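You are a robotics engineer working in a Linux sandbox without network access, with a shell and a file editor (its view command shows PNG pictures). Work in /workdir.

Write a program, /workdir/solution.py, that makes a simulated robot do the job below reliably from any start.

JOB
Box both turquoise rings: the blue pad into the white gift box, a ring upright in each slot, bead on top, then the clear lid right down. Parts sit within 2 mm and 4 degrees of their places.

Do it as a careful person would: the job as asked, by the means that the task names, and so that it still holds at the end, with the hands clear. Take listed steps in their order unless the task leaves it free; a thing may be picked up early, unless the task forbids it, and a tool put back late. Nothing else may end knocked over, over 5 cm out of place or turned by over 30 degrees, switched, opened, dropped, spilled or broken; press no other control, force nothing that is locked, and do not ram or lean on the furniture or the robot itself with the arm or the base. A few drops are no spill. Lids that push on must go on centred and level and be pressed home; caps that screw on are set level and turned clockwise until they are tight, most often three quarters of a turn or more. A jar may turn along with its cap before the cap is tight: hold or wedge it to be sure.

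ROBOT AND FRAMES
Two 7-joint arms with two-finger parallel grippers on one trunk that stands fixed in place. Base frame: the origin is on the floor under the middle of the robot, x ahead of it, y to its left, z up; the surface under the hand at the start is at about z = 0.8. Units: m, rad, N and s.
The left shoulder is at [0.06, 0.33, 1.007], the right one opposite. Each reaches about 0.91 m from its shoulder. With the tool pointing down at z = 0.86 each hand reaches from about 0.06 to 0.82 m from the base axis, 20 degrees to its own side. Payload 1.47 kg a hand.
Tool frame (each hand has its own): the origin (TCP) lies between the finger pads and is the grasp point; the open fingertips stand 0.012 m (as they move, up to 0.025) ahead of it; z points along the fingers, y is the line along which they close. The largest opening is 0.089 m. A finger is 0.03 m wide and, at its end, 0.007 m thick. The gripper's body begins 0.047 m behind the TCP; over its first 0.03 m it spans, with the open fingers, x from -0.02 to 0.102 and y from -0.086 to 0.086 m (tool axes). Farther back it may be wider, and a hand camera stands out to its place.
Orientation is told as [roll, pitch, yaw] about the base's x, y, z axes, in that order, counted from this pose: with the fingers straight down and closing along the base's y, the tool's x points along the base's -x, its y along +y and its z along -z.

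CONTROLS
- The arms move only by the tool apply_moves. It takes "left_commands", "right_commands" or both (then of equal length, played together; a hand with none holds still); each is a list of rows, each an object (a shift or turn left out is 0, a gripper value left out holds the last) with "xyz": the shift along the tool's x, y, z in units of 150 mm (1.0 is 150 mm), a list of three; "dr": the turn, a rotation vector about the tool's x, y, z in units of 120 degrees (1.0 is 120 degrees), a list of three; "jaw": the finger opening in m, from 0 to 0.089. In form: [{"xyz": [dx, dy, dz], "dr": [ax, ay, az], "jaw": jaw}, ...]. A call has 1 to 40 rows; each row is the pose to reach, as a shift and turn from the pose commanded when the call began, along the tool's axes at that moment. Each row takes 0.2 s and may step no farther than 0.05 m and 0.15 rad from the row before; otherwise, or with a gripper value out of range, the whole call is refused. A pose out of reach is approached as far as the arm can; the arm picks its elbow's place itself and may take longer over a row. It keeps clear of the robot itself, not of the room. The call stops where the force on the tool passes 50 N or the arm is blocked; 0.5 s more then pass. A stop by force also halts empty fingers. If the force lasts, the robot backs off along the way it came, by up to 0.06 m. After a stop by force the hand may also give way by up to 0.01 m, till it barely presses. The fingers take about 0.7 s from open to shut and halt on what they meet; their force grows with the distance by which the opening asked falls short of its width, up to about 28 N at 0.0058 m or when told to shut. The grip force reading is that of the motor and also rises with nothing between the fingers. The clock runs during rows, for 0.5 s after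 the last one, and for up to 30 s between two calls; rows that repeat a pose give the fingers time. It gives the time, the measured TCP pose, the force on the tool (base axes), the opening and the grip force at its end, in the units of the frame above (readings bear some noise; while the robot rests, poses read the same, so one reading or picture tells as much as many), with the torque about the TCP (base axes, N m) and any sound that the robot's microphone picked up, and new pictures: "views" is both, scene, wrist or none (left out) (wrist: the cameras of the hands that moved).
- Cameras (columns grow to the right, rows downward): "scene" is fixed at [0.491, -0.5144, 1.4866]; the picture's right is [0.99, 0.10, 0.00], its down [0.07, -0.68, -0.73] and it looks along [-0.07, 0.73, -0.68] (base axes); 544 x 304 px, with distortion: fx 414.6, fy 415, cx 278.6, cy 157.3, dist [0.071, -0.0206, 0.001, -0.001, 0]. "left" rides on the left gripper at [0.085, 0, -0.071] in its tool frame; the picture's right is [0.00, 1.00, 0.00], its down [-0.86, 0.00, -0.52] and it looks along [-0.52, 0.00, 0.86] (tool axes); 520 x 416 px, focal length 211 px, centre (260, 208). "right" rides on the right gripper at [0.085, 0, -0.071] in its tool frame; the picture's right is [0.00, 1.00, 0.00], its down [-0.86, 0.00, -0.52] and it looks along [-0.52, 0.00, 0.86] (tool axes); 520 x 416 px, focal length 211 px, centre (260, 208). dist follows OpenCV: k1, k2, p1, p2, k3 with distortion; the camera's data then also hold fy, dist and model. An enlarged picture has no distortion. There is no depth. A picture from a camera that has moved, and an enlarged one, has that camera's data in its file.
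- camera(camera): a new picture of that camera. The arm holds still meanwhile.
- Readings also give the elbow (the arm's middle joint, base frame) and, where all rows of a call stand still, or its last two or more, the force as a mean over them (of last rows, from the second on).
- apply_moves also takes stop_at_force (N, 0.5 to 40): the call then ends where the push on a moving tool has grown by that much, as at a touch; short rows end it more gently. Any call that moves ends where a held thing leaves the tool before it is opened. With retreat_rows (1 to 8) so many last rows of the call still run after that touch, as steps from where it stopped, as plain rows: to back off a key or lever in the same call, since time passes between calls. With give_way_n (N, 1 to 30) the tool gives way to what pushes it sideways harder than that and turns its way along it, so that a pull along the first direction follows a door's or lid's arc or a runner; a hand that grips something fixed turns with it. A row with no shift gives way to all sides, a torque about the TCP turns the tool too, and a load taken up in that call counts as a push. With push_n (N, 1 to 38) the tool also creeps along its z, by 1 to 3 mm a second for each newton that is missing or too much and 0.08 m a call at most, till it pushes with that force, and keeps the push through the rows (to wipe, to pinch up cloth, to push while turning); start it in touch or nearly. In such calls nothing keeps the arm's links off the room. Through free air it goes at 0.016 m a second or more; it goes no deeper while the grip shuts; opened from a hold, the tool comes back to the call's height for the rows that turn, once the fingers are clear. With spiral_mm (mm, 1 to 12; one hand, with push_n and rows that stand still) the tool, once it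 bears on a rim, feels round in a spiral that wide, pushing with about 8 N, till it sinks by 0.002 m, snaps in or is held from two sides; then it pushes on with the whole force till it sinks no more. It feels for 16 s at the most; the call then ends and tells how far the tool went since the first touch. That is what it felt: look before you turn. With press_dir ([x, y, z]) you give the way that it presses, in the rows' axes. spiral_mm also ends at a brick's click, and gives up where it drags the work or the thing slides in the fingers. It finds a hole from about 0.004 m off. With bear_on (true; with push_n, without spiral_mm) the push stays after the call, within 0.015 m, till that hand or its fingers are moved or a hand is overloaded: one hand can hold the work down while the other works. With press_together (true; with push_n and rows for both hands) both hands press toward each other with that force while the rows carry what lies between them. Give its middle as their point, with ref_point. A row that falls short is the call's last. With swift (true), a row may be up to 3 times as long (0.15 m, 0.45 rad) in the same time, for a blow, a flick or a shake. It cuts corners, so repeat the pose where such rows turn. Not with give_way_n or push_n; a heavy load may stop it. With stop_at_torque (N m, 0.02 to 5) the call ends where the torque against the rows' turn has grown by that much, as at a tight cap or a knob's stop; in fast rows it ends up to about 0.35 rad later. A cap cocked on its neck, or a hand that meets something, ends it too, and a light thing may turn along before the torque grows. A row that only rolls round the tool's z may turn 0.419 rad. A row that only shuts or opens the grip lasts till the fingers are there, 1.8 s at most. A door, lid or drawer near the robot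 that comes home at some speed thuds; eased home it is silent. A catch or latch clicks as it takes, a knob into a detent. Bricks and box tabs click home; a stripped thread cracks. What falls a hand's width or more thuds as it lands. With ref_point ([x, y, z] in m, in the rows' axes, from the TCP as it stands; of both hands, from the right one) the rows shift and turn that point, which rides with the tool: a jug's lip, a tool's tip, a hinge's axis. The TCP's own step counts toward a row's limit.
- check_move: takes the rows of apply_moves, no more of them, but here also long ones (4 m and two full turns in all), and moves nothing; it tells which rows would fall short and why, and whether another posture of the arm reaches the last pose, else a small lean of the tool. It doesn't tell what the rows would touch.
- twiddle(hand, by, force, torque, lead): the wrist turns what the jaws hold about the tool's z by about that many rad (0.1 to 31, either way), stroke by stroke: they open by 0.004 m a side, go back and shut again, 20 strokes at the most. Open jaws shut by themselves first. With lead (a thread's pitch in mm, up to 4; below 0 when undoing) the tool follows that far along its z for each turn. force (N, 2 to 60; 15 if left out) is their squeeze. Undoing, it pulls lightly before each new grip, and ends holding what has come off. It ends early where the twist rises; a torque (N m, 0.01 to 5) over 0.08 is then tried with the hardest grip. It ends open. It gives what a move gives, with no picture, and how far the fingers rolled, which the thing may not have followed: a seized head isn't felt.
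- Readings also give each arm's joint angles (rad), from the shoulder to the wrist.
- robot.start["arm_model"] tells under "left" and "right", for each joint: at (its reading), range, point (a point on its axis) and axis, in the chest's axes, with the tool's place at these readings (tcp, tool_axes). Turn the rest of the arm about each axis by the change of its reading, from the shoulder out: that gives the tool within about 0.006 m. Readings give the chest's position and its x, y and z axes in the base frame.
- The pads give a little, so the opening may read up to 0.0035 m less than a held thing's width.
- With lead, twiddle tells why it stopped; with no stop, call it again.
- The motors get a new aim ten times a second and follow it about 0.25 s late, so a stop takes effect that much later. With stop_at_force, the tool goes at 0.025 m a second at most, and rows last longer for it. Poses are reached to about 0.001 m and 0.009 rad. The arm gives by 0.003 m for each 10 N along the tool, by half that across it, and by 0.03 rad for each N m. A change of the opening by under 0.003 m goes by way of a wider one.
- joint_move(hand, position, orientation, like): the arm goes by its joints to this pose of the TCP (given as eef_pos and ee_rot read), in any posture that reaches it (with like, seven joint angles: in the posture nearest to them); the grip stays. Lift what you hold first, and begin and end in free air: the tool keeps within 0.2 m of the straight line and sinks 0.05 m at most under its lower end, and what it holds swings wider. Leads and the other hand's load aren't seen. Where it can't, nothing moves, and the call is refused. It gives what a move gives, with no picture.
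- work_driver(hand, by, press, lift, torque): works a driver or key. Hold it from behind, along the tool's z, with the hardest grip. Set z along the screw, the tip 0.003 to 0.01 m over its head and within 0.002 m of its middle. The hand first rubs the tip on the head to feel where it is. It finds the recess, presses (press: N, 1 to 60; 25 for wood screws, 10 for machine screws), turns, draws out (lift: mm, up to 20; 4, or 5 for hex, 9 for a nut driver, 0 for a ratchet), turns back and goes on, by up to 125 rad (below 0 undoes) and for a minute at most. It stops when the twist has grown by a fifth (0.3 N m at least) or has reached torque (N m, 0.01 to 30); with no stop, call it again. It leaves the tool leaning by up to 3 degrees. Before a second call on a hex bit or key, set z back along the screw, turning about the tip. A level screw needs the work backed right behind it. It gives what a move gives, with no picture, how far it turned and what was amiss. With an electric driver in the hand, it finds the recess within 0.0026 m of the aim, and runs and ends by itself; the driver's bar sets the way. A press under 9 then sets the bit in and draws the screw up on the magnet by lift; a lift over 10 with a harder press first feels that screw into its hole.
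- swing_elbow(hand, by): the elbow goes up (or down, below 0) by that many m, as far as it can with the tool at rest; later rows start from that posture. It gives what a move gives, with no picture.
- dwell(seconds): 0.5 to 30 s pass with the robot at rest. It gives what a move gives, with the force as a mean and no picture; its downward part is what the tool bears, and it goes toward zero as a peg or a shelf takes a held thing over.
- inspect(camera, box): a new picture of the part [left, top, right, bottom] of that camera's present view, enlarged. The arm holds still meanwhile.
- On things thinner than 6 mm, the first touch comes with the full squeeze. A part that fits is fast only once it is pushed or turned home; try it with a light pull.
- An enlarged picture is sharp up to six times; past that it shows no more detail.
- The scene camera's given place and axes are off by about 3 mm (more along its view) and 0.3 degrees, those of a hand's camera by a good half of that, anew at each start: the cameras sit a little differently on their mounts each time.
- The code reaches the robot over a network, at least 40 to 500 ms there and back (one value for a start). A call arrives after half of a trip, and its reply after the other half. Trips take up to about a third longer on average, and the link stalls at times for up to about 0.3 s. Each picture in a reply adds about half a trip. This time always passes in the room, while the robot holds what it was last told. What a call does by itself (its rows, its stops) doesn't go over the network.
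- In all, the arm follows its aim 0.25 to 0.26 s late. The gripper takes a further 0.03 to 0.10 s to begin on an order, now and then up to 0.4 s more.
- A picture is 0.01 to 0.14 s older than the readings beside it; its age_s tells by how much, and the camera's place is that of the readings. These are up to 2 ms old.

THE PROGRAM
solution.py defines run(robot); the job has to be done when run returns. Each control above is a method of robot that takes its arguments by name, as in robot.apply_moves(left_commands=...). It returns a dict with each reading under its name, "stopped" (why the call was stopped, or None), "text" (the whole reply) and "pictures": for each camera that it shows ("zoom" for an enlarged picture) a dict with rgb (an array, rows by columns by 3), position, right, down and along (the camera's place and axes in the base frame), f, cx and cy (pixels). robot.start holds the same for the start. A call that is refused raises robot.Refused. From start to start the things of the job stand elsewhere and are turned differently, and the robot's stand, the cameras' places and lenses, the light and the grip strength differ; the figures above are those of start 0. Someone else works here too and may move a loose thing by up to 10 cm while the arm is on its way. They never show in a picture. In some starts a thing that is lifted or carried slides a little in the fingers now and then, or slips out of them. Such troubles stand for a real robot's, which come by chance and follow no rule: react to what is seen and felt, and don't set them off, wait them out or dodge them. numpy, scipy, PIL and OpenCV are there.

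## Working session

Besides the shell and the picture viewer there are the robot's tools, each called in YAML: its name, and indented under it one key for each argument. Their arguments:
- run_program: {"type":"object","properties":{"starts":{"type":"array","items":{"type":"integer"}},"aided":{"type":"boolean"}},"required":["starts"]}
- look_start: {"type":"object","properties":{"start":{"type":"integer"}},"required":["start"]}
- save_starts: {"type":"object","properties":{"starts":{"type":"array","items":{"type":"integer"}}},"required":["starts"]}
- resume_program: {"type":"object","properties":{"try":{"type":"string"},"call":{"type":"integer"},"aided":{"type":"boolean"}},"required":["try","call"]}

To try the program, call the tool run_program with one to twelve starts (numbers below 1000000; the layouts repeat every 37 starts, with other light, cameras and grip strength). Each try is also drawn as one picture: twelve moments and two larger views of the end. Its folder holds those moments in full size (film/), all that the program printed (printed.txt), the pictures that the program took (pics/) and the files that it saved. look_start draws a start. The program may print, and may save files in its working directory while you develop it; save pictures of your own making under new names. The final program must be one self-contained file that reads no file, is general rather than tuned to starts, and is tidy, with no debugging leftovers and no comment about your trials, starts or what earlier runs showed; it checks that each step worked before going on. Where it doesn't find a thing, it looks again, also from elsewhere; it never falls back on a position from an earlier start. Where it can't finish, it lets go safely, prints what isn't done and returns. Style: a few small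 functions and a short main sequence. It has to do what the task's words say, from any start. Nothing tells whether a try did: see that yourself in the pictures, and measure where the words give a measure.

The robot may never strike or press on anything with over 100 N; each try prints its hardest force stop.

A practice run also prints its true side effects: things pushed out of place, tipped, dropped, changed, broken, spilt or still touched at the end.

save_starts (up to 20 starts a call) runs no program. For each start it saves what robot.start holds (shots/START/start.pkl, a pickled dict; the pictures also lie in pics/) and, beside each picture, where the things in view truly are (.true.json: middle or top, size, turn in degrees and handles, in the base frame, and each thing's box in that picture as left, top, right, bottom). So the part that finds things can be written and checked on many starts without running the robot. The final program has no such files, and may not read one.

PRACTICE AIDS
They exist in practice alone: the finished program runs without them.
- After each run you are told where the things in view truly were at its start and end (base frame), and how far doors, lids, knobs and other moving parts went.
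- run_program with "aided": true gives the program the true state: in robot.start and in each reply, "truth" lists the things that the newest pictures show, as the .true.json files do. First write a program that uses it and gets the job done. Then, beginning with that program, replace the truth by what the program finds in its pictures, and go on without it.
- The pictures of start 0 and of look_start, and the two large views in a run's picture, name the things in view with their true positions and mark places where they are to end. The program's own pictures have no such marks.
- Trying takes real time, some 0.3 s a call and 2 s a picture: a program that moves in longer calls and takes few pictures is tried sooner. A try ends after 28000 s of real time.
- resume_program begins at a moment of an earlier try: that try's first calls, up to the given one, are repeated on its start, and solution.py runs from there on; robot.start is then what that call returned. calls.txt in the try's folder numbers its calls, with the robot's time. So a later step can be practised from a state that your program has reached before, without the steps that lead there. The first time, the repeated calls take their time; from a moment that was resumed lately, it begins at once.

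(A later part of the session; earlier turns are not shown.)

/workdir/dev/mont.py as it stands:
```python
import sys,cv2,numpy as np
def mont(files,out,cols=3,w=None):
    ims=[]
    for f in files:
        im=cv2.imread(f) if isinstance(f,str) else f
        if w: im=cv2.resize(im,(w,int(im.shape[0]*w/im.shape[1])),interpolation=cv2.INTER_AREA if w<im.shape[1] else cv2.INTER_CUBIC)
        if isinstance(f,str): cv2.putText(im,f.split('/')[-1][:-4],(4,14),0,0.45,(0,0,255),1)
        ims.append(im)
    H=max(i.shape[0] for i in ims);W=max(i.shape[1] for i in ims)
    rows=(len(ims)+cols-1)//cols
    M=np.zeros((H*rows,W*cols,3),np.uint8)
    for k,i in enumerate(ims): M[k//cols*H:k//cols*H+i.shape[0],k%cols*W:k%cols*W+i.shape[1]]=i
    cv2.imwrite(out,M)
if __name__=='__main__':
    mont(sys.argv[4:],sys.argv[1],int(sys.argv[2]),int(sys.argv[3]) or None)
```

run_program:
  starts: [762,773,775,776,777,778,779,780,781,782,783,784]

```text
start 762: the program ran to its end; ended at 530 s after 367 calls; force stops 0; side effects: none; picture: runs/052_start762/film.png
truly, at the start (base frame, m): gift box middle [0.676, 0.061, 0.809], turned 27.0 degrees; slotted pad middle [0.566, 0.106, 0.81], turned 40.0 degrees; turquoise ring middle [0.458, 0.037, 0.813], turned 65.0 degrees; turquoise ring middle [0.631, 0.019, 0.804], turned -177.0 degrees; clear lid middle [0.449, -0.091, 0.817], turned -64.0 degrees; drying cloth middle [0.551, 0.253, 0.801]; ring holder middle [0.552, -0.064, 0.809], turned -75.0 degrees; side nippers middle [0.476, -0.394, 0.806], turned 92.0 degrees
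truly, at the end (base frame, m): gift box middle [0.673, 0.058, 0.809], turned 24.0 degrees; slotted pad middle [0.673, 0.058, 0.814], turned 114.0 degrees; turquoise ring middle [0.682, 0.063, 0.826], turned 114.0 degrees; turquoise ring middle [0.663, 0.054, 0.826], turned -68.0 degrees; clear lid middle [0.673, 0.058, 0.829], turned 24.0 degrees; side nippers middle [0.476, -0.394, 0.806], turned 92.0 degrees; side nippers handle middle [0.514, -0.399, 0.806], turned to 25.0 degrees (shut 25.0, open 0.0); drying cloth middle [0.551, 0.253, 0.801]; ring holder middle [0.552, -0.064, 0.809], turned -75.0 degrees; round-nose pliers handle middle [0.674, -0.4, 0.806], turned to 18.3 degrees (shut 18.0, open 0.0); crimping pliers middle [0.548, -0.588, 0.805], turned 10.0 degrees; round-nose pliers middle [0.704, -0.374, 0.805], turned -32.0 degrees; flat-nose pliers middle [0.689, -0.482, 0.805], turned -6.0 degrees; crimping pliers handle middle [0.546, -0.618, 0.805], turned to 15.8 degrees (shut 16.0, open 0.0)
truly, parts that move: side nippers handle turns from 25 (shut) to 0 (open) degrees: 25 at the start, 25 to 25 on the way, 25 at the end; round-nose pliers handle turns from 18 (shut) to 0 (open) degrees: 18.3 at the start, 18.3 to 18.3 on the way, 18.3 at the end; crimping pliers handle turns from 16 (shut) to 0 (open) degrees: 15.8 at the start, 15.8 to 15.8 on the way, 15.8 at the end
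Trouble: the lid has slipped out of the fingers
Both rings are boxed.

start 773: the program ran to its end; ended at 589 s after 415 calls; force stops 0; side effects: none; picture: runs/052_start773/film.png
truly, at the start (base frame, m): gift box middle [0.588, 0.121, 0.809], turned 118.0 degrees; slotted pad middle [0.606, 0.026, 0.81], turned -92.0 degrees; turquoise ring middle [0.475, -0.062, 0.813], turned 76.0 degrees; turquoise ring middle [0.548, -0.025, 0.813], turned 121.0 degrees; clear lid middle [0.577, -0.091, 0.817], turned -157.0 degrees; side nippers middle [0.476, -0.344, 0.806], turned 92.0 degrees; side nippers handle middle [0.514, -0.349, 0.806], turned to 25.0 degrees (shut 25.0, open 0.0); lamp shade middle [0.617, -0.443, 1.149], turned to 0.0 degrees (shut -40.0, open 40.0); ring holder middle [0.47, 0.033, 0.809], turned -90.0 degrees; round-nose pliers handle middle [0.674, -0.35, 0.806], turned to 18.3 degrees (shut 18.0, open 0.0); round-nose pliers middle [0.704, -0.324, 0.805], turned -32.0 degrees; drying cloth middle [0.551, 0.303, 0.801]; flat-nose pliers middle [0.689, -0.432, 0.805], turned -6.0 degrees; crimping pliers middle [0.548, -0.538, 0.805], turned 10.0 degrees; flat-nose pliers handle middle [0.676, -0.463, 0.806], turned to 13.4 degrees (shut 13.0, open 0.0)
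truly, at the end (base frame, m): gift box middle [0.589, 0.12, 0.809], turned 117.0 degrees; slotted pad middle [0.589, 0.12, 0.814], turned -63.0 degrees; turquoise ring middle [0.58, 0.114, 0.826], turned 117.0 degrees; turquoise ring middle [0.599, 0.124, 0.826], turned 118.0 degrees; clear lid middle [0.59, 0.12, 0.829], turned -63.0 degrees; side nippers middle [0.476, -0.344, 0.806], turned 92.0 degrees; side nippers handle middle [0.514, -0.349, 0.806], turned to 25.0 degrees (shut 25.0, open 0.0); lamp shade middle [0.617, -0.443, 1.149], turned to 0.0 degrees (shut -40.0, open 40.0); drying cloth middle [0.551, 0.303, 0.801]; ring holder middle [0.47, 0.033, 0.809], turned -90.0 degrees; crimping pliers middle [0.548, -0.538, 0.805], turned 10.0 degrees; round-nose pliers handle middle [0.674, -0.35, 0.806], turned to 18.3 degrees (shut 18.0, open 0.0); crimping pliers handle middle [0.546, -0.568, 0.805], turned to 15.8 degrees (shut 16.0, open 0.0); round-nose pliers middle [0.704, -0.324, 0.805], turned -32.0 degrees; flat-nose pliers middle [0.689, -0.432, 0.805], turned -6.0 degrees; flat-nose pliers handle middle [0.676, -0.463, 0.806], turned to 13.4 degrees (shut 13.0, open 0.0)
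truly, parts that move: side nippers handle turns from 25 (shut) to 0 (open) degrees: 25 at the start, 25 to 25 on the way, 25 at the end; lamp shade turns from -40 (shut) to 40 (open) degrees: 0 at the start, 0 to 0 on the way, 0 at the end; round-nose pliers handle turns from 18 (shut) to 0 (open) degrees: 18.3 at the start, 18.3 to 18.3 on the way, 18.3 at the end; flat-nose pliers handle turns from 13 (shut) to 0 (open) degrees: 13.4 at the start, 13.4 to 13.4 on the way, 13.4 at the end; crimping pliers handle turns from 16 (shut) to 0 (open) degrees: 15.8 at the start, 15.8 to 15.8 on the way, 15.8 at the end
Trouble: the first ring would not go into its place
Both rings are boxed.

start 775: the program ran to its end; ended at 485 s after 280 calls; force stops 0; side effects: none; picture: runs/052_start775/film.png
truly, at the start (base frame, m): gift box middle [0.665, -0.079, 0.809], turned -83.0 degrees; slotted pad middle [0.503, 0.102, 0.81], turned -125.0 degrees; turquoise ring middle [0.444, 0.022, 0.813], turned -14.0 degrees; turquoise ring middle [0.649, 0.039, 0.813], turned -15.0 degrees; clear lid middle [0.653, -0.183, 0.817], turned -56.0 degrees; ring holder middle [0.52, -0.017, 0.809], turned -90.0 degrees; drying cloth middle [0.601, 0.253, 0.801]; side nippers middle [0.526, -0.394, 0.806], turned 92.0 degrees; lamp shade middle [0.667, -0.493, 1.149], turned to 0.0 degrees (shut -40.0, open 40.0); side nippers handle middle [0.564, -0.399, 0.806], turned to 25.0 degrees (shut 25.0, open 0.0)
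truly, at the end (base frame, m): gift box middle [0.615, -0.089, 0.809], turned -83.0 degrees; slotted pad middle [0.615, -0.089, 0.814], turned -83.0 degrees; turquoise ring middle [0.626, -0.088, 0.826], turned -83.0 degrees; turquoise ring middle [0.605, -0.091, 0.826], turned -83.0 degrees; clear lid middle [0.615, -0.089, 0.829], turned -83.0 degrees; side nippers middle [0.526, -0.394, 0.806], turned 92.0 degrees; side nippers handle middle [0.564, -0.399, 0.806], turned to 25.0 degrees (shut 25.0, open 0.0); drying cloth middle [0.601, 0.253, 0.801]; lamp shade middle [0.667, -0.493, 1.149], turned to 0.0 degrees (shut -40.0, open 40.0); ring holder middle [0.52, -0.017, 0.809], turned -90.0 degrees; crimping pliers middle [0.598, -0.588, 0.805], turned 10.0 degrees
truly, parts that move: lamp shade turns from -40 (shut) to 40 (open) degrees: 0 at the start, 0 to 0 on the way, 0 at the end; side nippers handle turns from 25 (shut) to 0 (open) degrees: 25 at the start, 25 to 25 on the way, 25 at the end; round-nose pliers handle turns from 18 (shut) to 0 (open) degrees: 18.3 at the start, 18.3 to 18.3 on the way, 18.3 at the end
Both rings are boxed.

start 776: the program ran to its end; ended at 346 s after 252 calls; force stops 0; side effects: none; picture: runs/052_start776/film.png
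truly, at the start (base frame, m): gift box middle [0.657, 0.086, 0.809], turned 75.0 degrees; slotted pad middle [0.633, 0.165, 0.81], turned 171.0 degrees; turquoise ring middle [0.56, -0.049, 0.813], turned -64.0 degrees; turquoise ring middle [0.524, -0.021, 0.813], turned 155.0 degrees; clear lid middle [0.707, -0.006, 0.817], turned 14.0 degrees; ring holder middle [0.52, 0.083, 0.809], turned -90.0 degrees; drying cloth middle [0.601, 0.353, 0.801]; lamp shade middle [0.667, -0.393, 1.149], turned to 0.0 degrees (shut -40.0, open 40.0); side nippers middle [0.526, -0.294, 0.806], turned 92.0 degrees; side nippers handle middle [0.564, -0.299, 0.806], turned to 25.0 degrees (shut 25.0, open 0.0)
truly, at the end (base frame, m): gift box middle [0.658, 0.086, 0.809], turned 75.0 degrees; slotted pad middle [0.657, 0.086, 0.814], turned -105.0 degrees; turquoise ring middle [0.668, 0.084, 0.826], turned -105.0 degrees; turquoise ring middle [0.647, 0.089, 0.826], turned -104.0 degrees; clear lid middle [0.658, 0.086, 0.829], turned -15.0 degrees; side nippers middle [0.526, -0.294, 0.806], turned 92.0 degrees; side nippers handle middle [0.564, -0.299, 0.806], turned to 25.0 degrees (shut 25.0, open 0.0); lamp shade middle [0.667, -0.393, 1.149], turned to 0.0 degrees (shut -40.0, open 40.0); drying cloth middle [0.601, 0.353, 0.801]; ring holder middle [0.52, 0.083, 0.809], turned -90.0 degrees; crimping pliers middle [0.598, -0.488, 0.805], turned 10.0 degrees; crimping pliers handle middle [0.596, -0.518, 0.805], turned to 15.8 degrees (shut 16.0, open 0.0); round-nose pliers handle middle [0.724, -0.3, 0.806], turned to 18.3 degrees (shut 18.0, open 0.0)
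truly, parts that move: lamp shade turns from -40 (shut) to 40 (open) degrees: 0 at the start, 0 to 0 on the way, 0 at the end; side nippers handle turns from 25 (shut) to 0 (open) degrees: 25 at the start, 25 to 25 on the way, 25 at the end; round-nose pliers handle turns from 18 (shut) to 0 (open) degrees: 18.3 at the start, 18.3 to 18.3 on the way, 18.3 at the end; crimping pliers handle turns from 16 (shut) to 0 (open) degrees: 15.8 at the start, 15.8 to 15.8 on the way, 15.8 at the end; flat-nose pliers handle turns from 13 (shut) to 0 (open) degrees: 13.4 at the start, 13.4 to 13.4 on the way, 13.4 at the end
Both rings are boxed.

start 777: the program ran to its end; ended at 501 s after 300 calls; force stops 0; side effects: none; picture: runs/052_start777/film.png
truly, at the start (base frame, m): gift box middle [0.605, 0.083, 0.809], turned 157.0 degrees; slotted pad middle [0.649, 0.195, 0.81], turned 29.0 degrees; turquoise ring middle [0.509, -0.08, 0.813], turned 36.0 degrees; turquoise ring middle [0.481, 0.007, 0.813], turned -51.0 degrees; clear lid middle [0.648, -0.022, 0.817], turned 7.0 degrees; ring holder middle [0.47, 0.083, 0.809], turned -90.0 degrees; drying cloth middle [0.551, 0.353, 0.801]; side nippers middle [0.477, -0.294, 0.806], turned 92.0 degrees; side nippers handle middle [0.514, -0.299, 0.806], turned to 25.0 degrees (shut 25.0, open 0.0)
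truly, at the end (base frame, m): gift box middle [0.608, 0.079, 0.809], turned 158.0 degrees; slotted pad middle [0.608, 0.079, 0.814], turned 68.0 degrees; turquoise ring middle [0.598, 0.082, 0.826], turned 69.0 degrees; turquoise ring middle [0.618, 0.075, 0.826], turned 68.0 degrees; clear lid middle [0.608, 0.079, 0.829], turned -21.0 degrees; side nippers middle [0.477, -0.294, 0.806], turned 92.0 degrees; side nippers handle middle [0.514, -0.299, 0.806], turned to 25.0 degrees (shut 25.0, open 0.0); drying cloth middle [0.551, 0.353, 0.801]; ring holder middle [0.47, 0.083, 0.809], turned -90.0 degrees; crimping pliers middle [0.548, -0.488, 0.805], turned 10.0 degrees; crimping pliers handle middle [0.547, -0.517, 0.805], turned to 15.8 degrees (shut 16.0, open 0.0); round-nose pliers handle middle [0.674, -0.299, 0.806], turned to 18.3 degrees (shut 18.0, open 0.0); flat-nose pliers middle [0.689, -0.382, 0.805], turned -6.0 degrees; flat-nose pliers handle middle [0.676, -0.413, 0.806], turned to 13.4 degrees (shut 13.0, open 0.0); round-nose pliers middle [0.704, -0.274, 0.805], turned -32.0 degrees; nylon-jaw pliers middle [0.692, -0.455, 0.806], turned 7.0 degrees
truly, parts that move: side nippers handle turns from 25 (shut) to 0 (open) degrees: 25 at the start, 25 to 25 on the way, 25 at the end; round-nose pliers handle turns from 18 (shut) to 0 (open) degrees: 18.3 at the start, 18.3 to 18.3 on the way, 18.3 at the end; crimping pliers handle turns from 16 (shut) to 0 (open) degrees: 15.8 at the start, 15.8 to 15.8 on the way, 15.8 at the end; flat-nose pliers handle turns from 13 (shut) to 0 (open) degrees: 13.4 at the start, 13.4 to 13.4 on the way, 13.4 at the end
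Both rings are boxed.

start 778: the program ran to its end; ended at 336 s after 247 calls; force stops 0; side effects: none; picture: runs/052_start778/film.png
truly, at the start (base frame, m): gift box middle [0.617, 0.17, 0.809], turned 133.0 degrees; slotted pad middle [0.456, 0.195, 0.81], turned -93.0 degrees; turquoise ring middle [0.4, 0.018, 0.813], turned 169.0 degrees; turquoise ring middle [0.592, 0.041, 0.813], turned 1.0 degrees; clear lid middle [0.494, -0.029, 0.817], turned -55.0 degrees; ring holder middle [0.47, 0.083, 0.809], turned -90.0 degrees; drying cloth middle [0.551, 0.353, 0.801]; side nippers middle [0.476, -0.294, 0.806], turned 92.0 degrees; side nippers handle middle [0.514, -0.299, 0.806], turned to 25.0 degrees (shut 25.0, open 0.0); round-nose pliers handle middle [0.674, -0.3, 0.806], turned to 18.3 degrees (shut 18.0, open 0.0); round-nose pliers middle [0.704, -0.274, 0.805], turned -32.0 degrees
truly, at the end (base frame, m): gift box middle [0.618, 0.171, 0.809], turned 132.0 degrees; slotted pad middle [0.618, 0.171, 0.814], turned -137.0 degrees; turquoise ring middle [0.611, 0.179, 0.826], turned -137.0 degrees; turquoise ring middle [0.625, 0.163, 0.826], turned 43.0 degrees; clear lid middle [0.618, 0.17, 0.829], turned -47.0 degrees; side nippers middle [0.476, -0.294, 0.806], turned 92.0 degrees; side nippers handle middle [0.514, -0.299, 0.806], turned to 25.0 degrees (shut 25.0, open 0.0); drying cloth middle [0.551, 0.353, 0.801]; ring holder middle [0.47, 0.083, 0.809], turned -90.0 degrees; crimping pliers middle [0.548, -0.488, 0.805], turned 10.0 degrees; crimping pliers handle middle [0.546, -0.518, 0.805], turned to 15.8 degrees (shut 16.0, open 0.0); round-nose pliers handle middle [0.674, -0.3, 0.806],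 turned to 18.3 degrees (shut 18.0, open 0.0); flat-nose pliers middle [0.689, -0.382, 0.805], turned -6.0 degrees; flat-nose pliers handle middle [0.676, -0.413, 0.806], turned to 13.4 degrees (shut 13.0, open 0.0); round-nose pliers middle [0.704, -0.274, 0.805], turned -32.0 degrees; nylon-jaw pliers middle [0.692, -0.455, 0.806], turned 7.0 degrees
truly, parts that move: side nippers handle turns from 25 (shut) to 0 (open) degrees: 25 at the start, 25 to 25 on the way, 25 at the end; round-nose pliers handle turns from 18 (shut) to 0 (open) degrees: 18.3 at the start, 18.3 to 18.3 on the way, 18.3 at the end; crimping pliers handle turns from 16 (shut) to 0 (open) degrees: 15.8 at the start, 15.8 to 15.8 on the way, 15.8 at the end; flat-nose pliers handle turns from 13 (shut) to 0 (open) degrees: 13.4 at the start, 13.4 to 13.4 on the way, 13.4 at the end
Both rings are boxed.

start 779: the program ran to its end; ended at 338 s after 239 calls; force stops 0; side effects: none; picture: runs/052_start779/film.png
truly, at the start (base frame, m): gift box middle [0.609, -0.031, 0.809], turned 61.0 degrees; slotted pad middle [0.53, 0.074, 0.81], turned -101.0 degrees; turquoise ring middle [0.433, -0.117, 0.813], turned 62.0 degrees; turquoise ring middle [0.47, -0.057, 0.813], turned 18.0 degrees; clear lid middle [0.533, -0.144, 0.817], turned -166.0 degrees; side nippers middle [0.476, -0.394, 0.806], turned 92.0 degrees; side nippers handle middle [0.514, -0.399, 0.806], turned to 25.0 degrees (shut 25.0, open 0.0); lamp shade middle [0.617, -0.493, 1.149], turned to 0.0 degrees (shut -40.0, open 40.0); ring holder middle [0.47, -0.017, 0.809], turned -90.0 degrees; round-nose pliers handle middle [0.674, -0.4, 0.806], turned to 18.3 degrees (shut 18.0,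 open 0.0); round-nose pliers middle [0.704, -0.374, 0.805], turned -32.0 degrees; drying cloth middle [0.551, 0.253, 0.801]; flat-nose pliers middle [0.689, -0.482, 0.805], turned -6.0 degrees; crimping pliers middle [0.548, -0.588, 0.805], turned 10.0 degrees; flat-nose pliers handle middle [0.676, -0.513, 0.806], turned to 13.4 degrees (shut 13.0, open 0.0); silver wire spool middle [0.811, -0.272, 0.828], turned -90.0 degrees
truly, at the end (base frame, m): gift box middle [0.61, -0.031, 0.809], turned 61.0 degrees; slotted pad middle [0.609, -0.031, 0.814], turned -119.0 degrees; turquoise ring middle [0.619, -0.036, 0.826], turned 61.0 degrees; turquoise ring middle [0.6, -0.026, 0.826], turned 61.0 degrees; clear lid middle [0.61, -0.032, 0.829], turned 151.0 degrees; side nippers middle [0.476, -0.394, 0.806], turned 92.0 degrees; side nippers handle middle [0.514, -0.399, 0.806], turned to 25.0 degrees (shut 25.0, open 0.0); drying cloth middle [0.551, 0.253, 0.801]; lamp shade middle [0.617, -0.493, 1.149], turned to 0.0 degrees (shut -40.0, open 40.0); ring holder middle [0.47, -0.017, 0.809], turned -90.0 degrees; round-nose pliers handle middle [0.674, -0.4, 0.806], turned to 18.3 degrees (shut 18.0, open 0.0); crimping pliers middle [0.548, -0.588, 0.805], turned 10.0 degrees; round-nose pliers middle [0.704, -0.374, 0.805], turned -32.0 degrees; flat-nose pliers middle [0.689, -0.482, 0.805], turned -6.0 degrees; crimping pliers handle middle [0.546, -0.618, 0.805], turned to 15.8 degrees (shut 16.0, open 0.0)
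truly, parts that move: side nippers handle turns from 25 (shut) to 0 (open) degrees: 25 at the start, 25 to 25 on the way, 25 at the end; lamp shade turns from -40 (shut) to 40 (open) degrees: 0 at the start, 0 to 0 on the way, 0 at the end; round-nose pliers handle turns from 18 (shut) to 0 (open) degrees: 18.3 at the start, 18.3 to 18.3 on the way, 18.3 at the end; flat-nose pliers handle turns from 13 (shut) to 0 (open) degrees: 13.4 at the start, 13.4 to 13.4 on the way, 13.4 at the end; crimping pliers handle turns from 16 (shut) to 0 (open) degrees: 15.8 at the start, 15.8 to 15.8 on the way, 15.8 at the end
Both rings are boxed.

start 780: the program ran to its end; ended at 605 s after 397 calls; force stops 0; side effects: none; picture: runs/052_start780/film.png
truly, at the start (base frame, m): gift box middle [0.567, -0.106, 0.809], turned 166.0 degrees; slotted pad middle [0.57, 0.019, 0.81], turned 88.0 degrees; turquoise ring middle [0.432, -0.249, 0.813], turned 167.0 degrees; turquoise ring middle [0.505, -0.146, 0.813], turned 138.0 degrees; clear lid middle [0.52, -0.257, 0.817], turned -95.0 degrees; side nippers middle [0.476, -0.444, 0.806], turned 92.0 degrees; side nippers handle middle [0.514, -0.449, 0.806], turned to 25.0 degrees (shut 25.0, open 0.0); ring holder middle [0.47, -0.067, 0.809], turned -90.0 degrees; round-nose pliers handle middle [0.674, -0.45, 0.806], turned to 18.3 degrees (shut 18.0, open 0.0); round-nose pliers middle [0.704, -0.424, 0.805], turned -32.0 degrees; drying cloth middle [0.551, 0.203, 0.801]
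truly, at the end (base frame, m): gift box middle [0.567, -0.103, 0.809], turned 165.0 degrees; slotted pad middle [0.568, -0.103, 0.814], turned 75.0 degrees; turquoise ring middle [0.558, -0.1, 0.826], turned 75.0 degrees; turquoise ring middle [0.578, -0.106, 0.826], turned 76.0 degrees; clear lid middle [0.567, -0.102, 0.829], turned 165.0 degrees; side nippers middle [0.476, -0.444, 0.806], turned 92.0 degrees; side nippers handle middle [0.514, -0.449, 0.806], turned to 25.0 degrees (shut 25.0, open 0.0); drying cloth middle [0.551, 0.203, 0.801]; ring holder middle [0.47, -0.067, 0.809], turned -90.0 degrees; round-nose pliers handle middle [0.674, -0.45, 0.806], turned to 18.3 degrees (shut 18.0, open 0.0); round-nose pliers middle [0.704, -0.424, 0.805], turned -32.0 degrees
truly, parts that move: side nippers handle turns from 25 (shut) to 0 (open) degrees: 25 at the start, 25 to 25 on the way, 25 at the end; round-nose pliers handle turns from 18 (shut) to 0 (open) degrees: 18.3 at the start, 18.3 to 18.3 on the way, 18.3 at the end; flat-nose pliers handle turns from 13 (shut) to 0 (open) degrees: 13.4 at the start, 13.4 to 13.4 on the way, 13.4 at the end
Trouble: the lid has slipped out of the fingers
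Both rings are boxed.

start 781: the program ran to its end; ended at 439 s after 242 calls; force stops 0; side effects: none; picture: runs/052_start781/film.png
truly, at the start (base frame, m): gift box middle [0.586, -0.13, 0.809], turned -3.0 degrees; slotted pad middle [0.668, -0.009, 0.81], turned -120.0 degrees; turquoise ring middle [0.451, 0.063, 0.813], turned -49.0 degrees; turquoise ring middle [0.545, -0.027, 0.82], turned -97.0 degrees; clear lid middle [0.465, -0.104, 0.817], turned -131.0 degrees; ring holder middle [0.525, -0.024, 0.809], turned -97.0 degrees; drying cloth middle [0.551, 0.253, 0.801]; lamp shade middle [0.617, -0.493, 1.149], turned to 0.0 degrees (shut -40.0, open 40.0); side nippers middle [0.477, -0.394, 0.806], turned 92.0 degrees; side nippers handle middle [0.514, -0.399, 0.806], turned to 25.0 degrees (shut 25.0, open 0.0)
truly, at the end (base frame, m): gift box middle [0.588, -0.129, 0.809], turned -3.0 degrees; slotted pad middle [0.588, -0.128, 0.814], turned -93.0 degrees; turquoise ring middle [0.578, -0.128, 0.826], turned -94.0 degrees; turquoise ring middle [0.599, -0.129, 0.826], turned -93.0 degrees; clear lid middle [0.588, -0.129, 0.829], turned 177.0 degrees; side nippers middle [0.477, -0.394, 0.806], turned 92.0 degrees; side nippers handle middle [0.514, -0.399, 0.806], turned to 25.0 degrees (shut 25.0, open 0.0); drying cloth middle [0.551, 0.253, 0.801]; lamp shade middle [0.617, -0.493, 1.149], turned to 0.0 degrees (shut -40.0, open 40.0); ring holder middle [0.524, -0.024, 0.809], turned -97.0 degrees; round-nose pliers handle middle [0.674, -0.399, 0.806], turned to 18.3 degrees (shut 18.0, open 0.0); round-nose pliers middle [0.704, -0.374, 0.805], turned -32.0 degrees; flat-nose pliers middle [0.689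, -0.482, 0.805], turned -6.0 degrees; crimping pliers handle middle [0.547, -0.617, 0.805], turned to 15.8 degrees (shut 16.0, open 0.0)
truly, parts that move: lamp shade turns from -40 (shut) to 40 (open) degrees: 0 at the start, 0 to 0 on the way, 0 at the end; side nippers handle turns from 25 (shut) to 0 (open) degrees: 25 at the start, 25 to 25 on the way, 25 at the end; round-nose pliers handle turns from 18 (shut) to 0 (open) degrees: 18.3 at the start, 18.3 to 18.3 on the way, 18.3 at the end; crimping pliers handle turns from 16 (shut) to 0 (open) degrees: 15.8 at the start, 15.8 to 15.8 on the way, 15.8 at the end
Both rings are boxed.

start 782: the program ran to its end; ended at 534 s after 354 calls; force stops 0; side effects: none; picture: runs/052_start782/film.png
truly, at the start (base frame, m): gift box middle [0.667, 0.033, 0.809], turned 179.0 degrees; slotted pad middle [0.452, 0.058, 0.81], turned 99.0 degrees; turquoise ring middle [0.416, -0.106, 0.813], turned -130.0 degrees; turquoise ring middle [0.513, -0.006, 0.813], turned 175.0 degrees; clear lid middle [0.449, -0.176, 0.817], turned 169.0 degrees; ring holder middle [0.496, -0.027, 0.809], turned -100.0 degrees; side nippers middle [0.476, -0.394, 0.806], turned 92.0 degrees; lamp shade middle [0.617, -0.493, 1.149], turned to 0.0 degrees (shut -40.0, open 40.0); side nippers handle middle [0.514, -0.399, 0.806], turned to 25.0 degrees (shut 25.0, open 0.0); drying cloth middle [0.551, 0.253, 0.801]; round-nose pliers middle [0.704, -0.374, 0.805], turned -32.0 degrees; round-nose pliers handle middle [0.674, -0.4, 0.806], turned to 18.3 degrees (shut 18.0, open 0.0)
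truly, at the end (base frame, m): gift box middle [0.669, 0.032, 0.809], turned -180.0 degrees; slotted pad middle [0.669, 0.032, 0.814], turned 0.0 degrees; turquoise ring middle [0.669, 0.042, 0.826], turned 179.0 degrees; turquoise ring middle [0.669, 0.022, 0.826], turned 0.0 degrees; clear lid middle [0.669, 0.032, 0.829], turned -180.0 degrees; side nippers middle [0.476, -0.394, 0.806], turned 92.0 degrees; side nippers handle middle [0.514, -0.399, 0.806], turned to 25.0 degrees (shut 25.0, open 0.0); drying cloth middle [0.551, 0.253, 0.801]; lamp shade middle [0.617, -0.493, 1.149], turned to 0.0 degrees (shut -40.0, open 40.0); ring holder middle [0.496, -0.027, 0.809], turned -100.0 degrees; round-nose pliers handle middle [0.674, -0.4, 0.806], turned to 18.3 degrees (shut 18.0, open 0.0); round-nose pliers middle [0.704, -0.374, 0.805], turned -32.0 degrees; flat-nose pliers middle [0.689, -0.482, 0.805], turned -6.0 degrees; crimping pliers handle middle [0.546, -0.618, 0.805], turned to 15.8 degrees (shut 16.0, open 0.0)
truly, parts that move: lamp shade turns from -40 (shut) to 40 (open) degrees: 0 at the start, 0 to 0 on the way, 0 at the end; side nippers handle turns from 25 (shut) to 0 (open) degrees: 25 at the start, 25 to 25 on the way, 25 at the end; round-nose pliers handle turns from 18 (shut) to 0 (open) degrees: 18.3 at the start, 18.3 to 18.3 on the way, 18.3 at the end; flat-nose pliers handle turns from 13 (shut) to 0 (open) degrees: 13.4 at the start, 13.4 to 13.4 on the way, 13.4 at the end; crimping pliers handle turns from 16 (shut) to 0 (open) degrees: 15.8 at the start, 15.8 to 15.8 on the way, 15.8 at the end
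Trouble: the lid has slipped out of the fingers
Both rings are boxed.

start 783: the program ran to its end; ended at 355 s after 242 calls; force stops 0; side effects: none; picture: runs/052_start783/film.png
truly, at the start (base frame, m): gift box middle [0.695, 0.063, 0.809], turned -24.0 degrees; slotted pad middle [0.591, 0.129, 0.81], turned -13.0 degrees; turquoise ring middle [0.51, -0.098, 0.813], turned -24.0 degrees; turquoise ring middle [0.585, -0.034, 0.813], turned -78.0 degrees; clear lid middle [0.696, -0.083, 0.817], turned 175.0 degrees; ring holder middle [0.52, 0.033, 0.809], turned -90.0 degrees; side nippers middle [0.526, -0.344, 0.806], turned 92.0 degrees; side nippers handle middle [0.564, -0.349, 0.806], turned to 25.0 degrees (shut 25.0, open 0.0); drying cloth middle [0.601, 0.303, 0.801]; lamp shade middle [0.667, -0.443, 1.149], turned to 0.0 degrees (shut -40.0, open 40.0); round-nose pliers handle middle [0.724, -0.35, 0.806], turned to 18.3 degrees (shut 18.0, open 0.0); round-nose pliers middle [0.754, -0.324, 0.805], turned -32.0 degrees
truly, at the end (base frame, m): gift box middle [0.696, 0.064, 0.809], turned -25.0 degrees; slotted pad middle [0.696, 0.064, 0.814], turned 155.0 degrees; turquoise ring middle [0.692, 0.055, 0.826], turned -25.0 degrees; turquoise ring middle [0.701, 0.074, 0.826], turned -25.0 degrees; clear lid middle [0.696, 0.064, 0.829], turned 155.0 degrees; side nippers middle [0.526, -0.344, 0.806], turned 92.0 degrees; side nippers handle middle [0.564, -0.349, 0.806], turned to 25.0 degrees (shut 25.0, open 0.0); drying cloth middle [0.601, 0.303, 0.801]; lamp shade middle [0.667, -0.443, 1.149], turned to 0.0 degrees (shut -40.0, open 40.0); ring holder middle [0.52, 0.033, 0.809], turned -90.0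 degrees; crimping pliers middle [0.598, -0.538, 0.805], turned 10.0 degrees; crimping pliers handle middle [0.596, -0.568, 0.805], turned to 15.8 degrees (shut 16.0, open 0.0); round-nose pliers handle middle [0.724, -0.35, 0.806], turned to 18.3 degrees (shut 18.0, open 0.0)
truly, parts that move: side nippers handle turns from 25 (shut) to 0 (open) degrees: 25 at the start, 25 to 25 on the way, 25 at the end; lamp shade turns from -40 (shut) to 40 (open) degrees: 0 at the start, 0 to 0 on the way, 0 at the end; round-nose pliers handle turns from 18 (shut) to 0 (open) degrees: 18.3 at the start, 18.3 to 18.3 on the way, 18.3 at the end; crimping pliers handle turns from 16 (shut) to 0 (open) degrees: 15.8 at the start, 15.8 to 15.8 on the way, 15.8 at the end
Both rings are boxed.

start 784: the program ran to its end; ended at 398 s after 239 calls; force stops 0; side effects: none; picture: runs/052_start784/film.png
truly, at the start (base frame, m): gift box middle [0.612, 0.043, 0.809], turned 78.0 degrees; slotted pad middle [0.488, 0.0, 0.81], turned -112.0 degrees; turquoise ring middle [0.416, -0.017, 0.813], turned 129.0 degrees; turquoise ring middle [0.583, -0.034, 0.813], turned 26.0 degrees; clear lid middle [0.564, -0.165, 0.817], turned 143.0 degrees; ring holder middle [0.47, -0.067, 0.809], turned -90.0 degrees; drying cloth middle [0.551, 0.203, 0.801]; side nippers middle [0.476, -0.444, 0.806], turned 92.0 degrees; side nippers handle middle [0.514, -0.449, 0.806], turned to 25.0 degrees (shut 25.0, open 0.0); lamp shade middle [0.617, -0.543, 1.149], turned to 0.0 degrees (shut -40.0, open 40.0); buffing block middle [0.796, -0.164, 0.824]; round-nose pliers middle [0.704, -0.424, 0.805], turned -32.0 degrees
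truly, at the end (base frame, m): gift box middle [0.615, 0.044, 0.809], turned 78.0 degrees; slotted pad middle [0.615, 0.044, 0.814], turned -102.0 degrees; turquoise ring middle [0.605, 0.046, 0.826], turned 78.0 degrees; turquoise ring middle [0.626, 0.042, 0.826], turned 78.0 degrees; clear lid middle [0.615, 0.043, 0.829], turned 168.0 degrees; side nippers middle [0.476, -0.444, 0.806], turned 92.0 degrees; side nippers handle middle [0.514, -0.449, 0.806], turned to 25.0 degrees (shut 25.0, open 0.0); drying cloth middle [0.551, 0.203, 0.801]; ring holder middle [0.47, -0.067, 0.809], turned -90.0 degrees; lamp shade middle [0.617, -0.543, 1.149], turned to 0.0 degrees (shut -40.0, open 40.0); round-nose pliers handle middle [0.674, -0.45, 0.806], turned to 18.3 degrees (shut 18.0, open 0.0); round-nose pliers middle [0.704, -0.424, 0.805], turned -32.0 degrees
truly, parts that move: side nippers handle turns from 25 (shut) to 0 (open) degrees: 25 at the start, 25 to 25 on the way, 25 at the end; lamp shade turns from -40 (shut) to 40 (open) degrees: 0 at the start, 0 to 0 on the way, 0 at the end; round-nose pliers handle turns from 18 (shut) to 0 (open) degrees: 18.3 at the start, 18.3 to 18.3 on the way, 18.3 at the end
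Both rings are boxed.
```

```bash
cd /workdir; f=""; for s in 762 773 $(seq 775 784); do f="$f $(ls runs/052_start$s/pics/*zoom*.png | sort -V | tail -1)"; done; python3 dev/mont.py view/c.png 6 240 $f
pick(){ ls runs/052_start$1/pics/*.png | sort -V | awk -F/ -v a=$2 -v b=$3 '{n=substr($NF,1,3)+0; if(n>=a && n<=b) print}'; }
python3 dev/mont.py view/a.png 12 133 $(pick 775 30 999) $(pick 773 100 999)
python3 dev/mont.py view/b.png 12 133 $(pick 780 120 999) $(pick 782 150 999) $(pick 777 120 999)
cmp solution.py dev/final_052.py && echo unchanged
```

```text
unchanged
```

View /workdir/view/c.png

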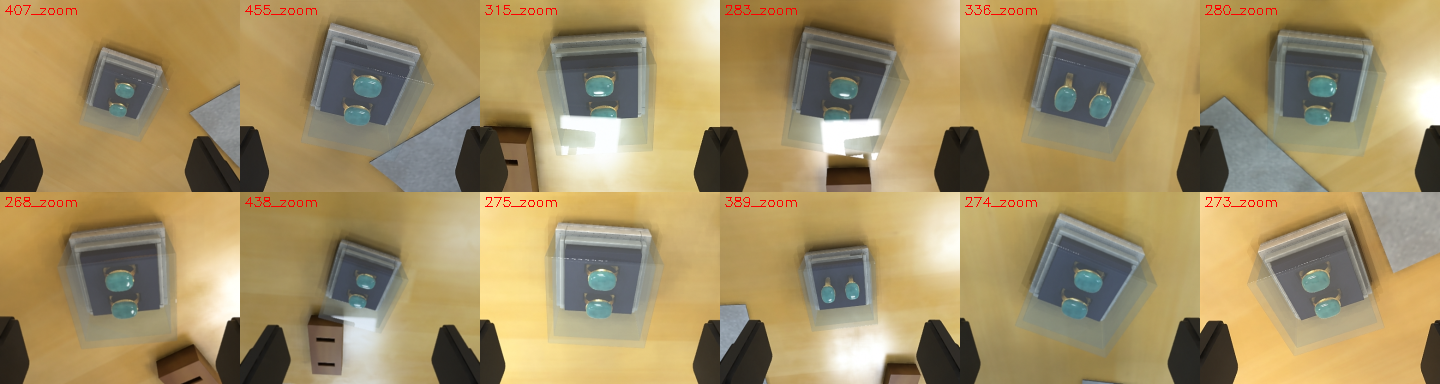

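View /workdir/view/a.png

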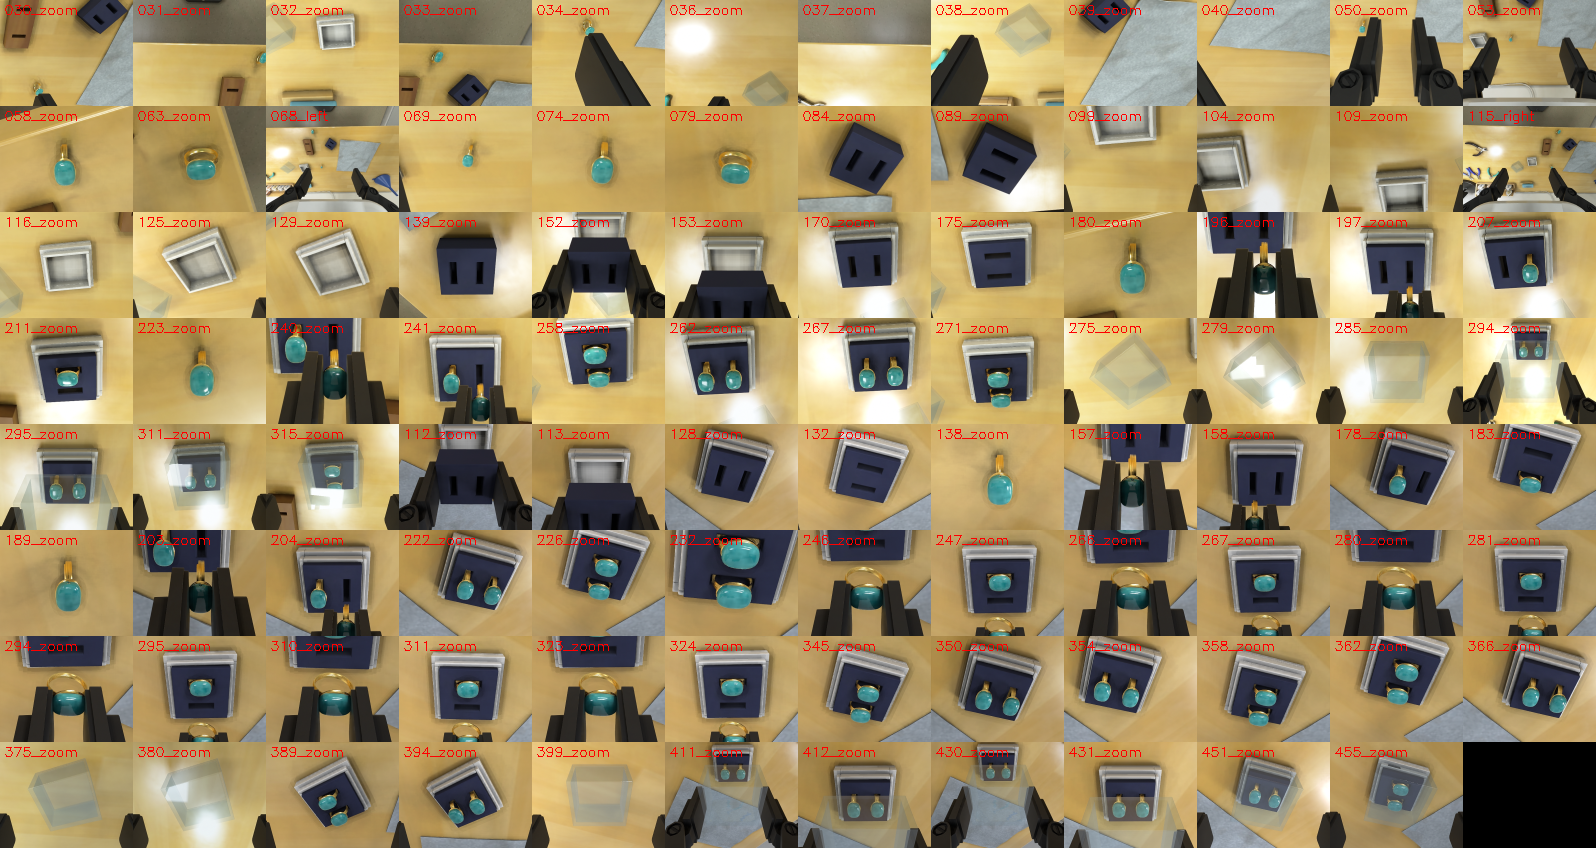

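View /workdir/view/b.png

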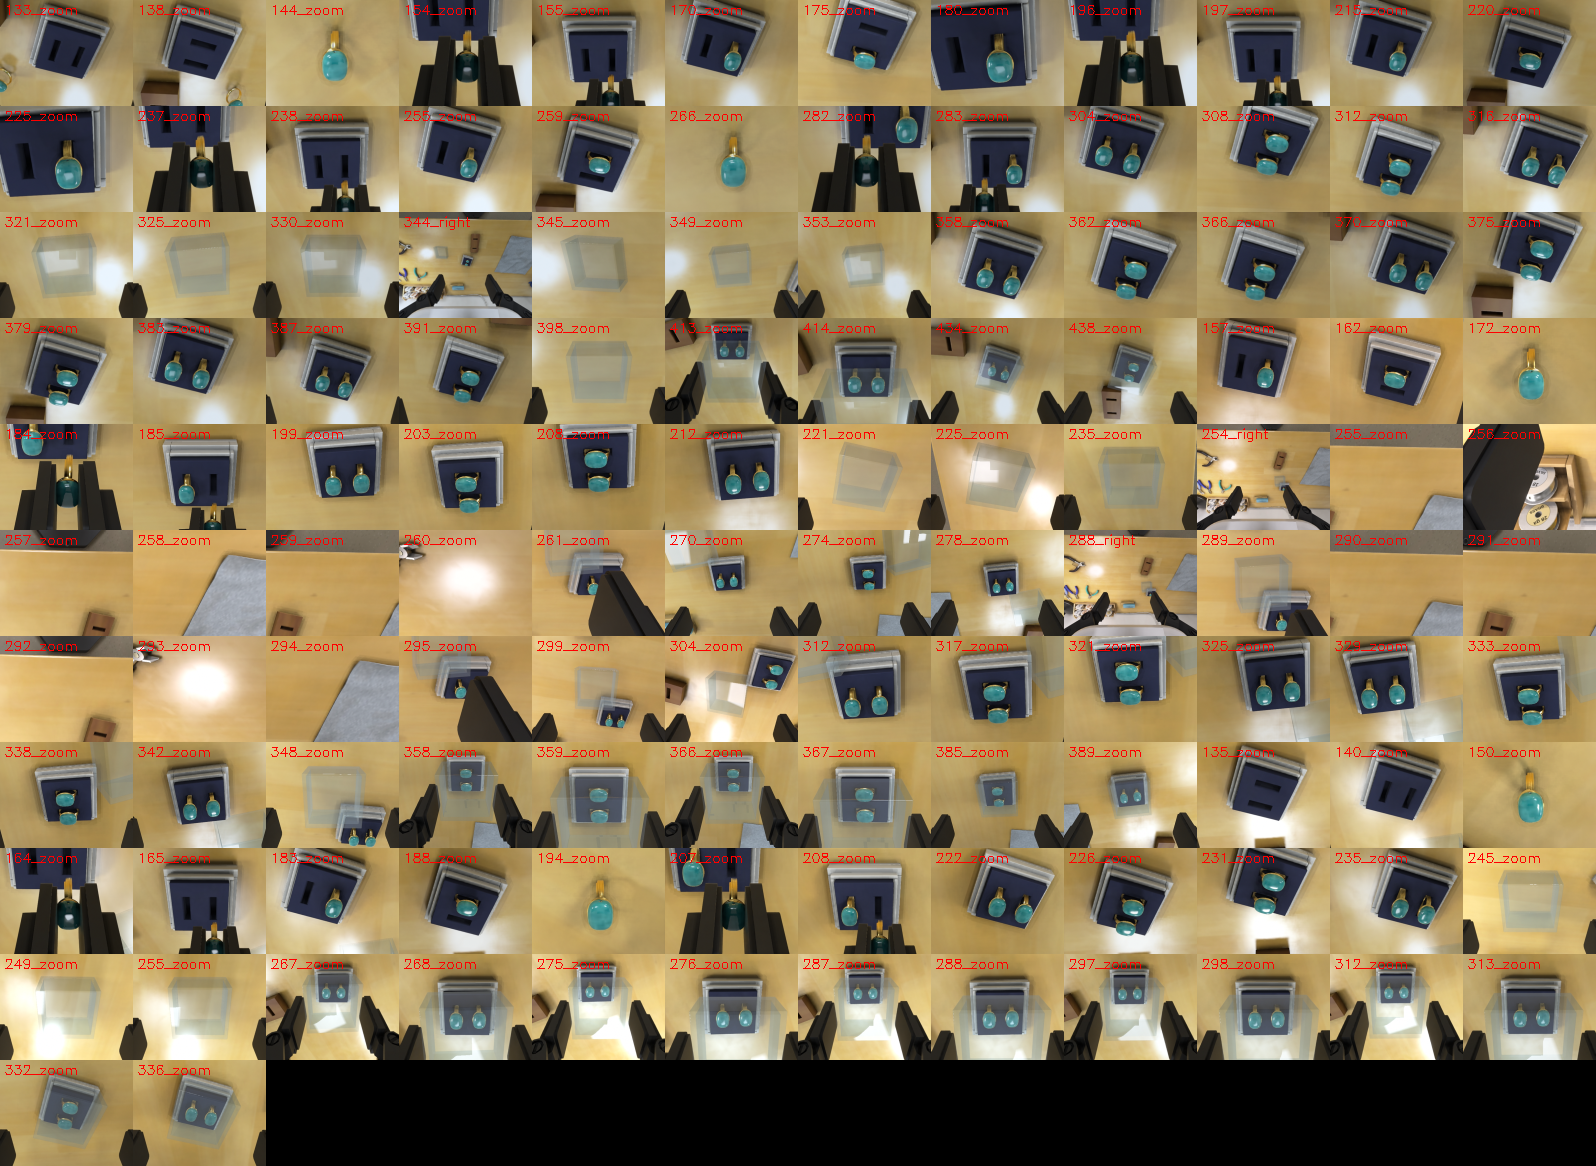

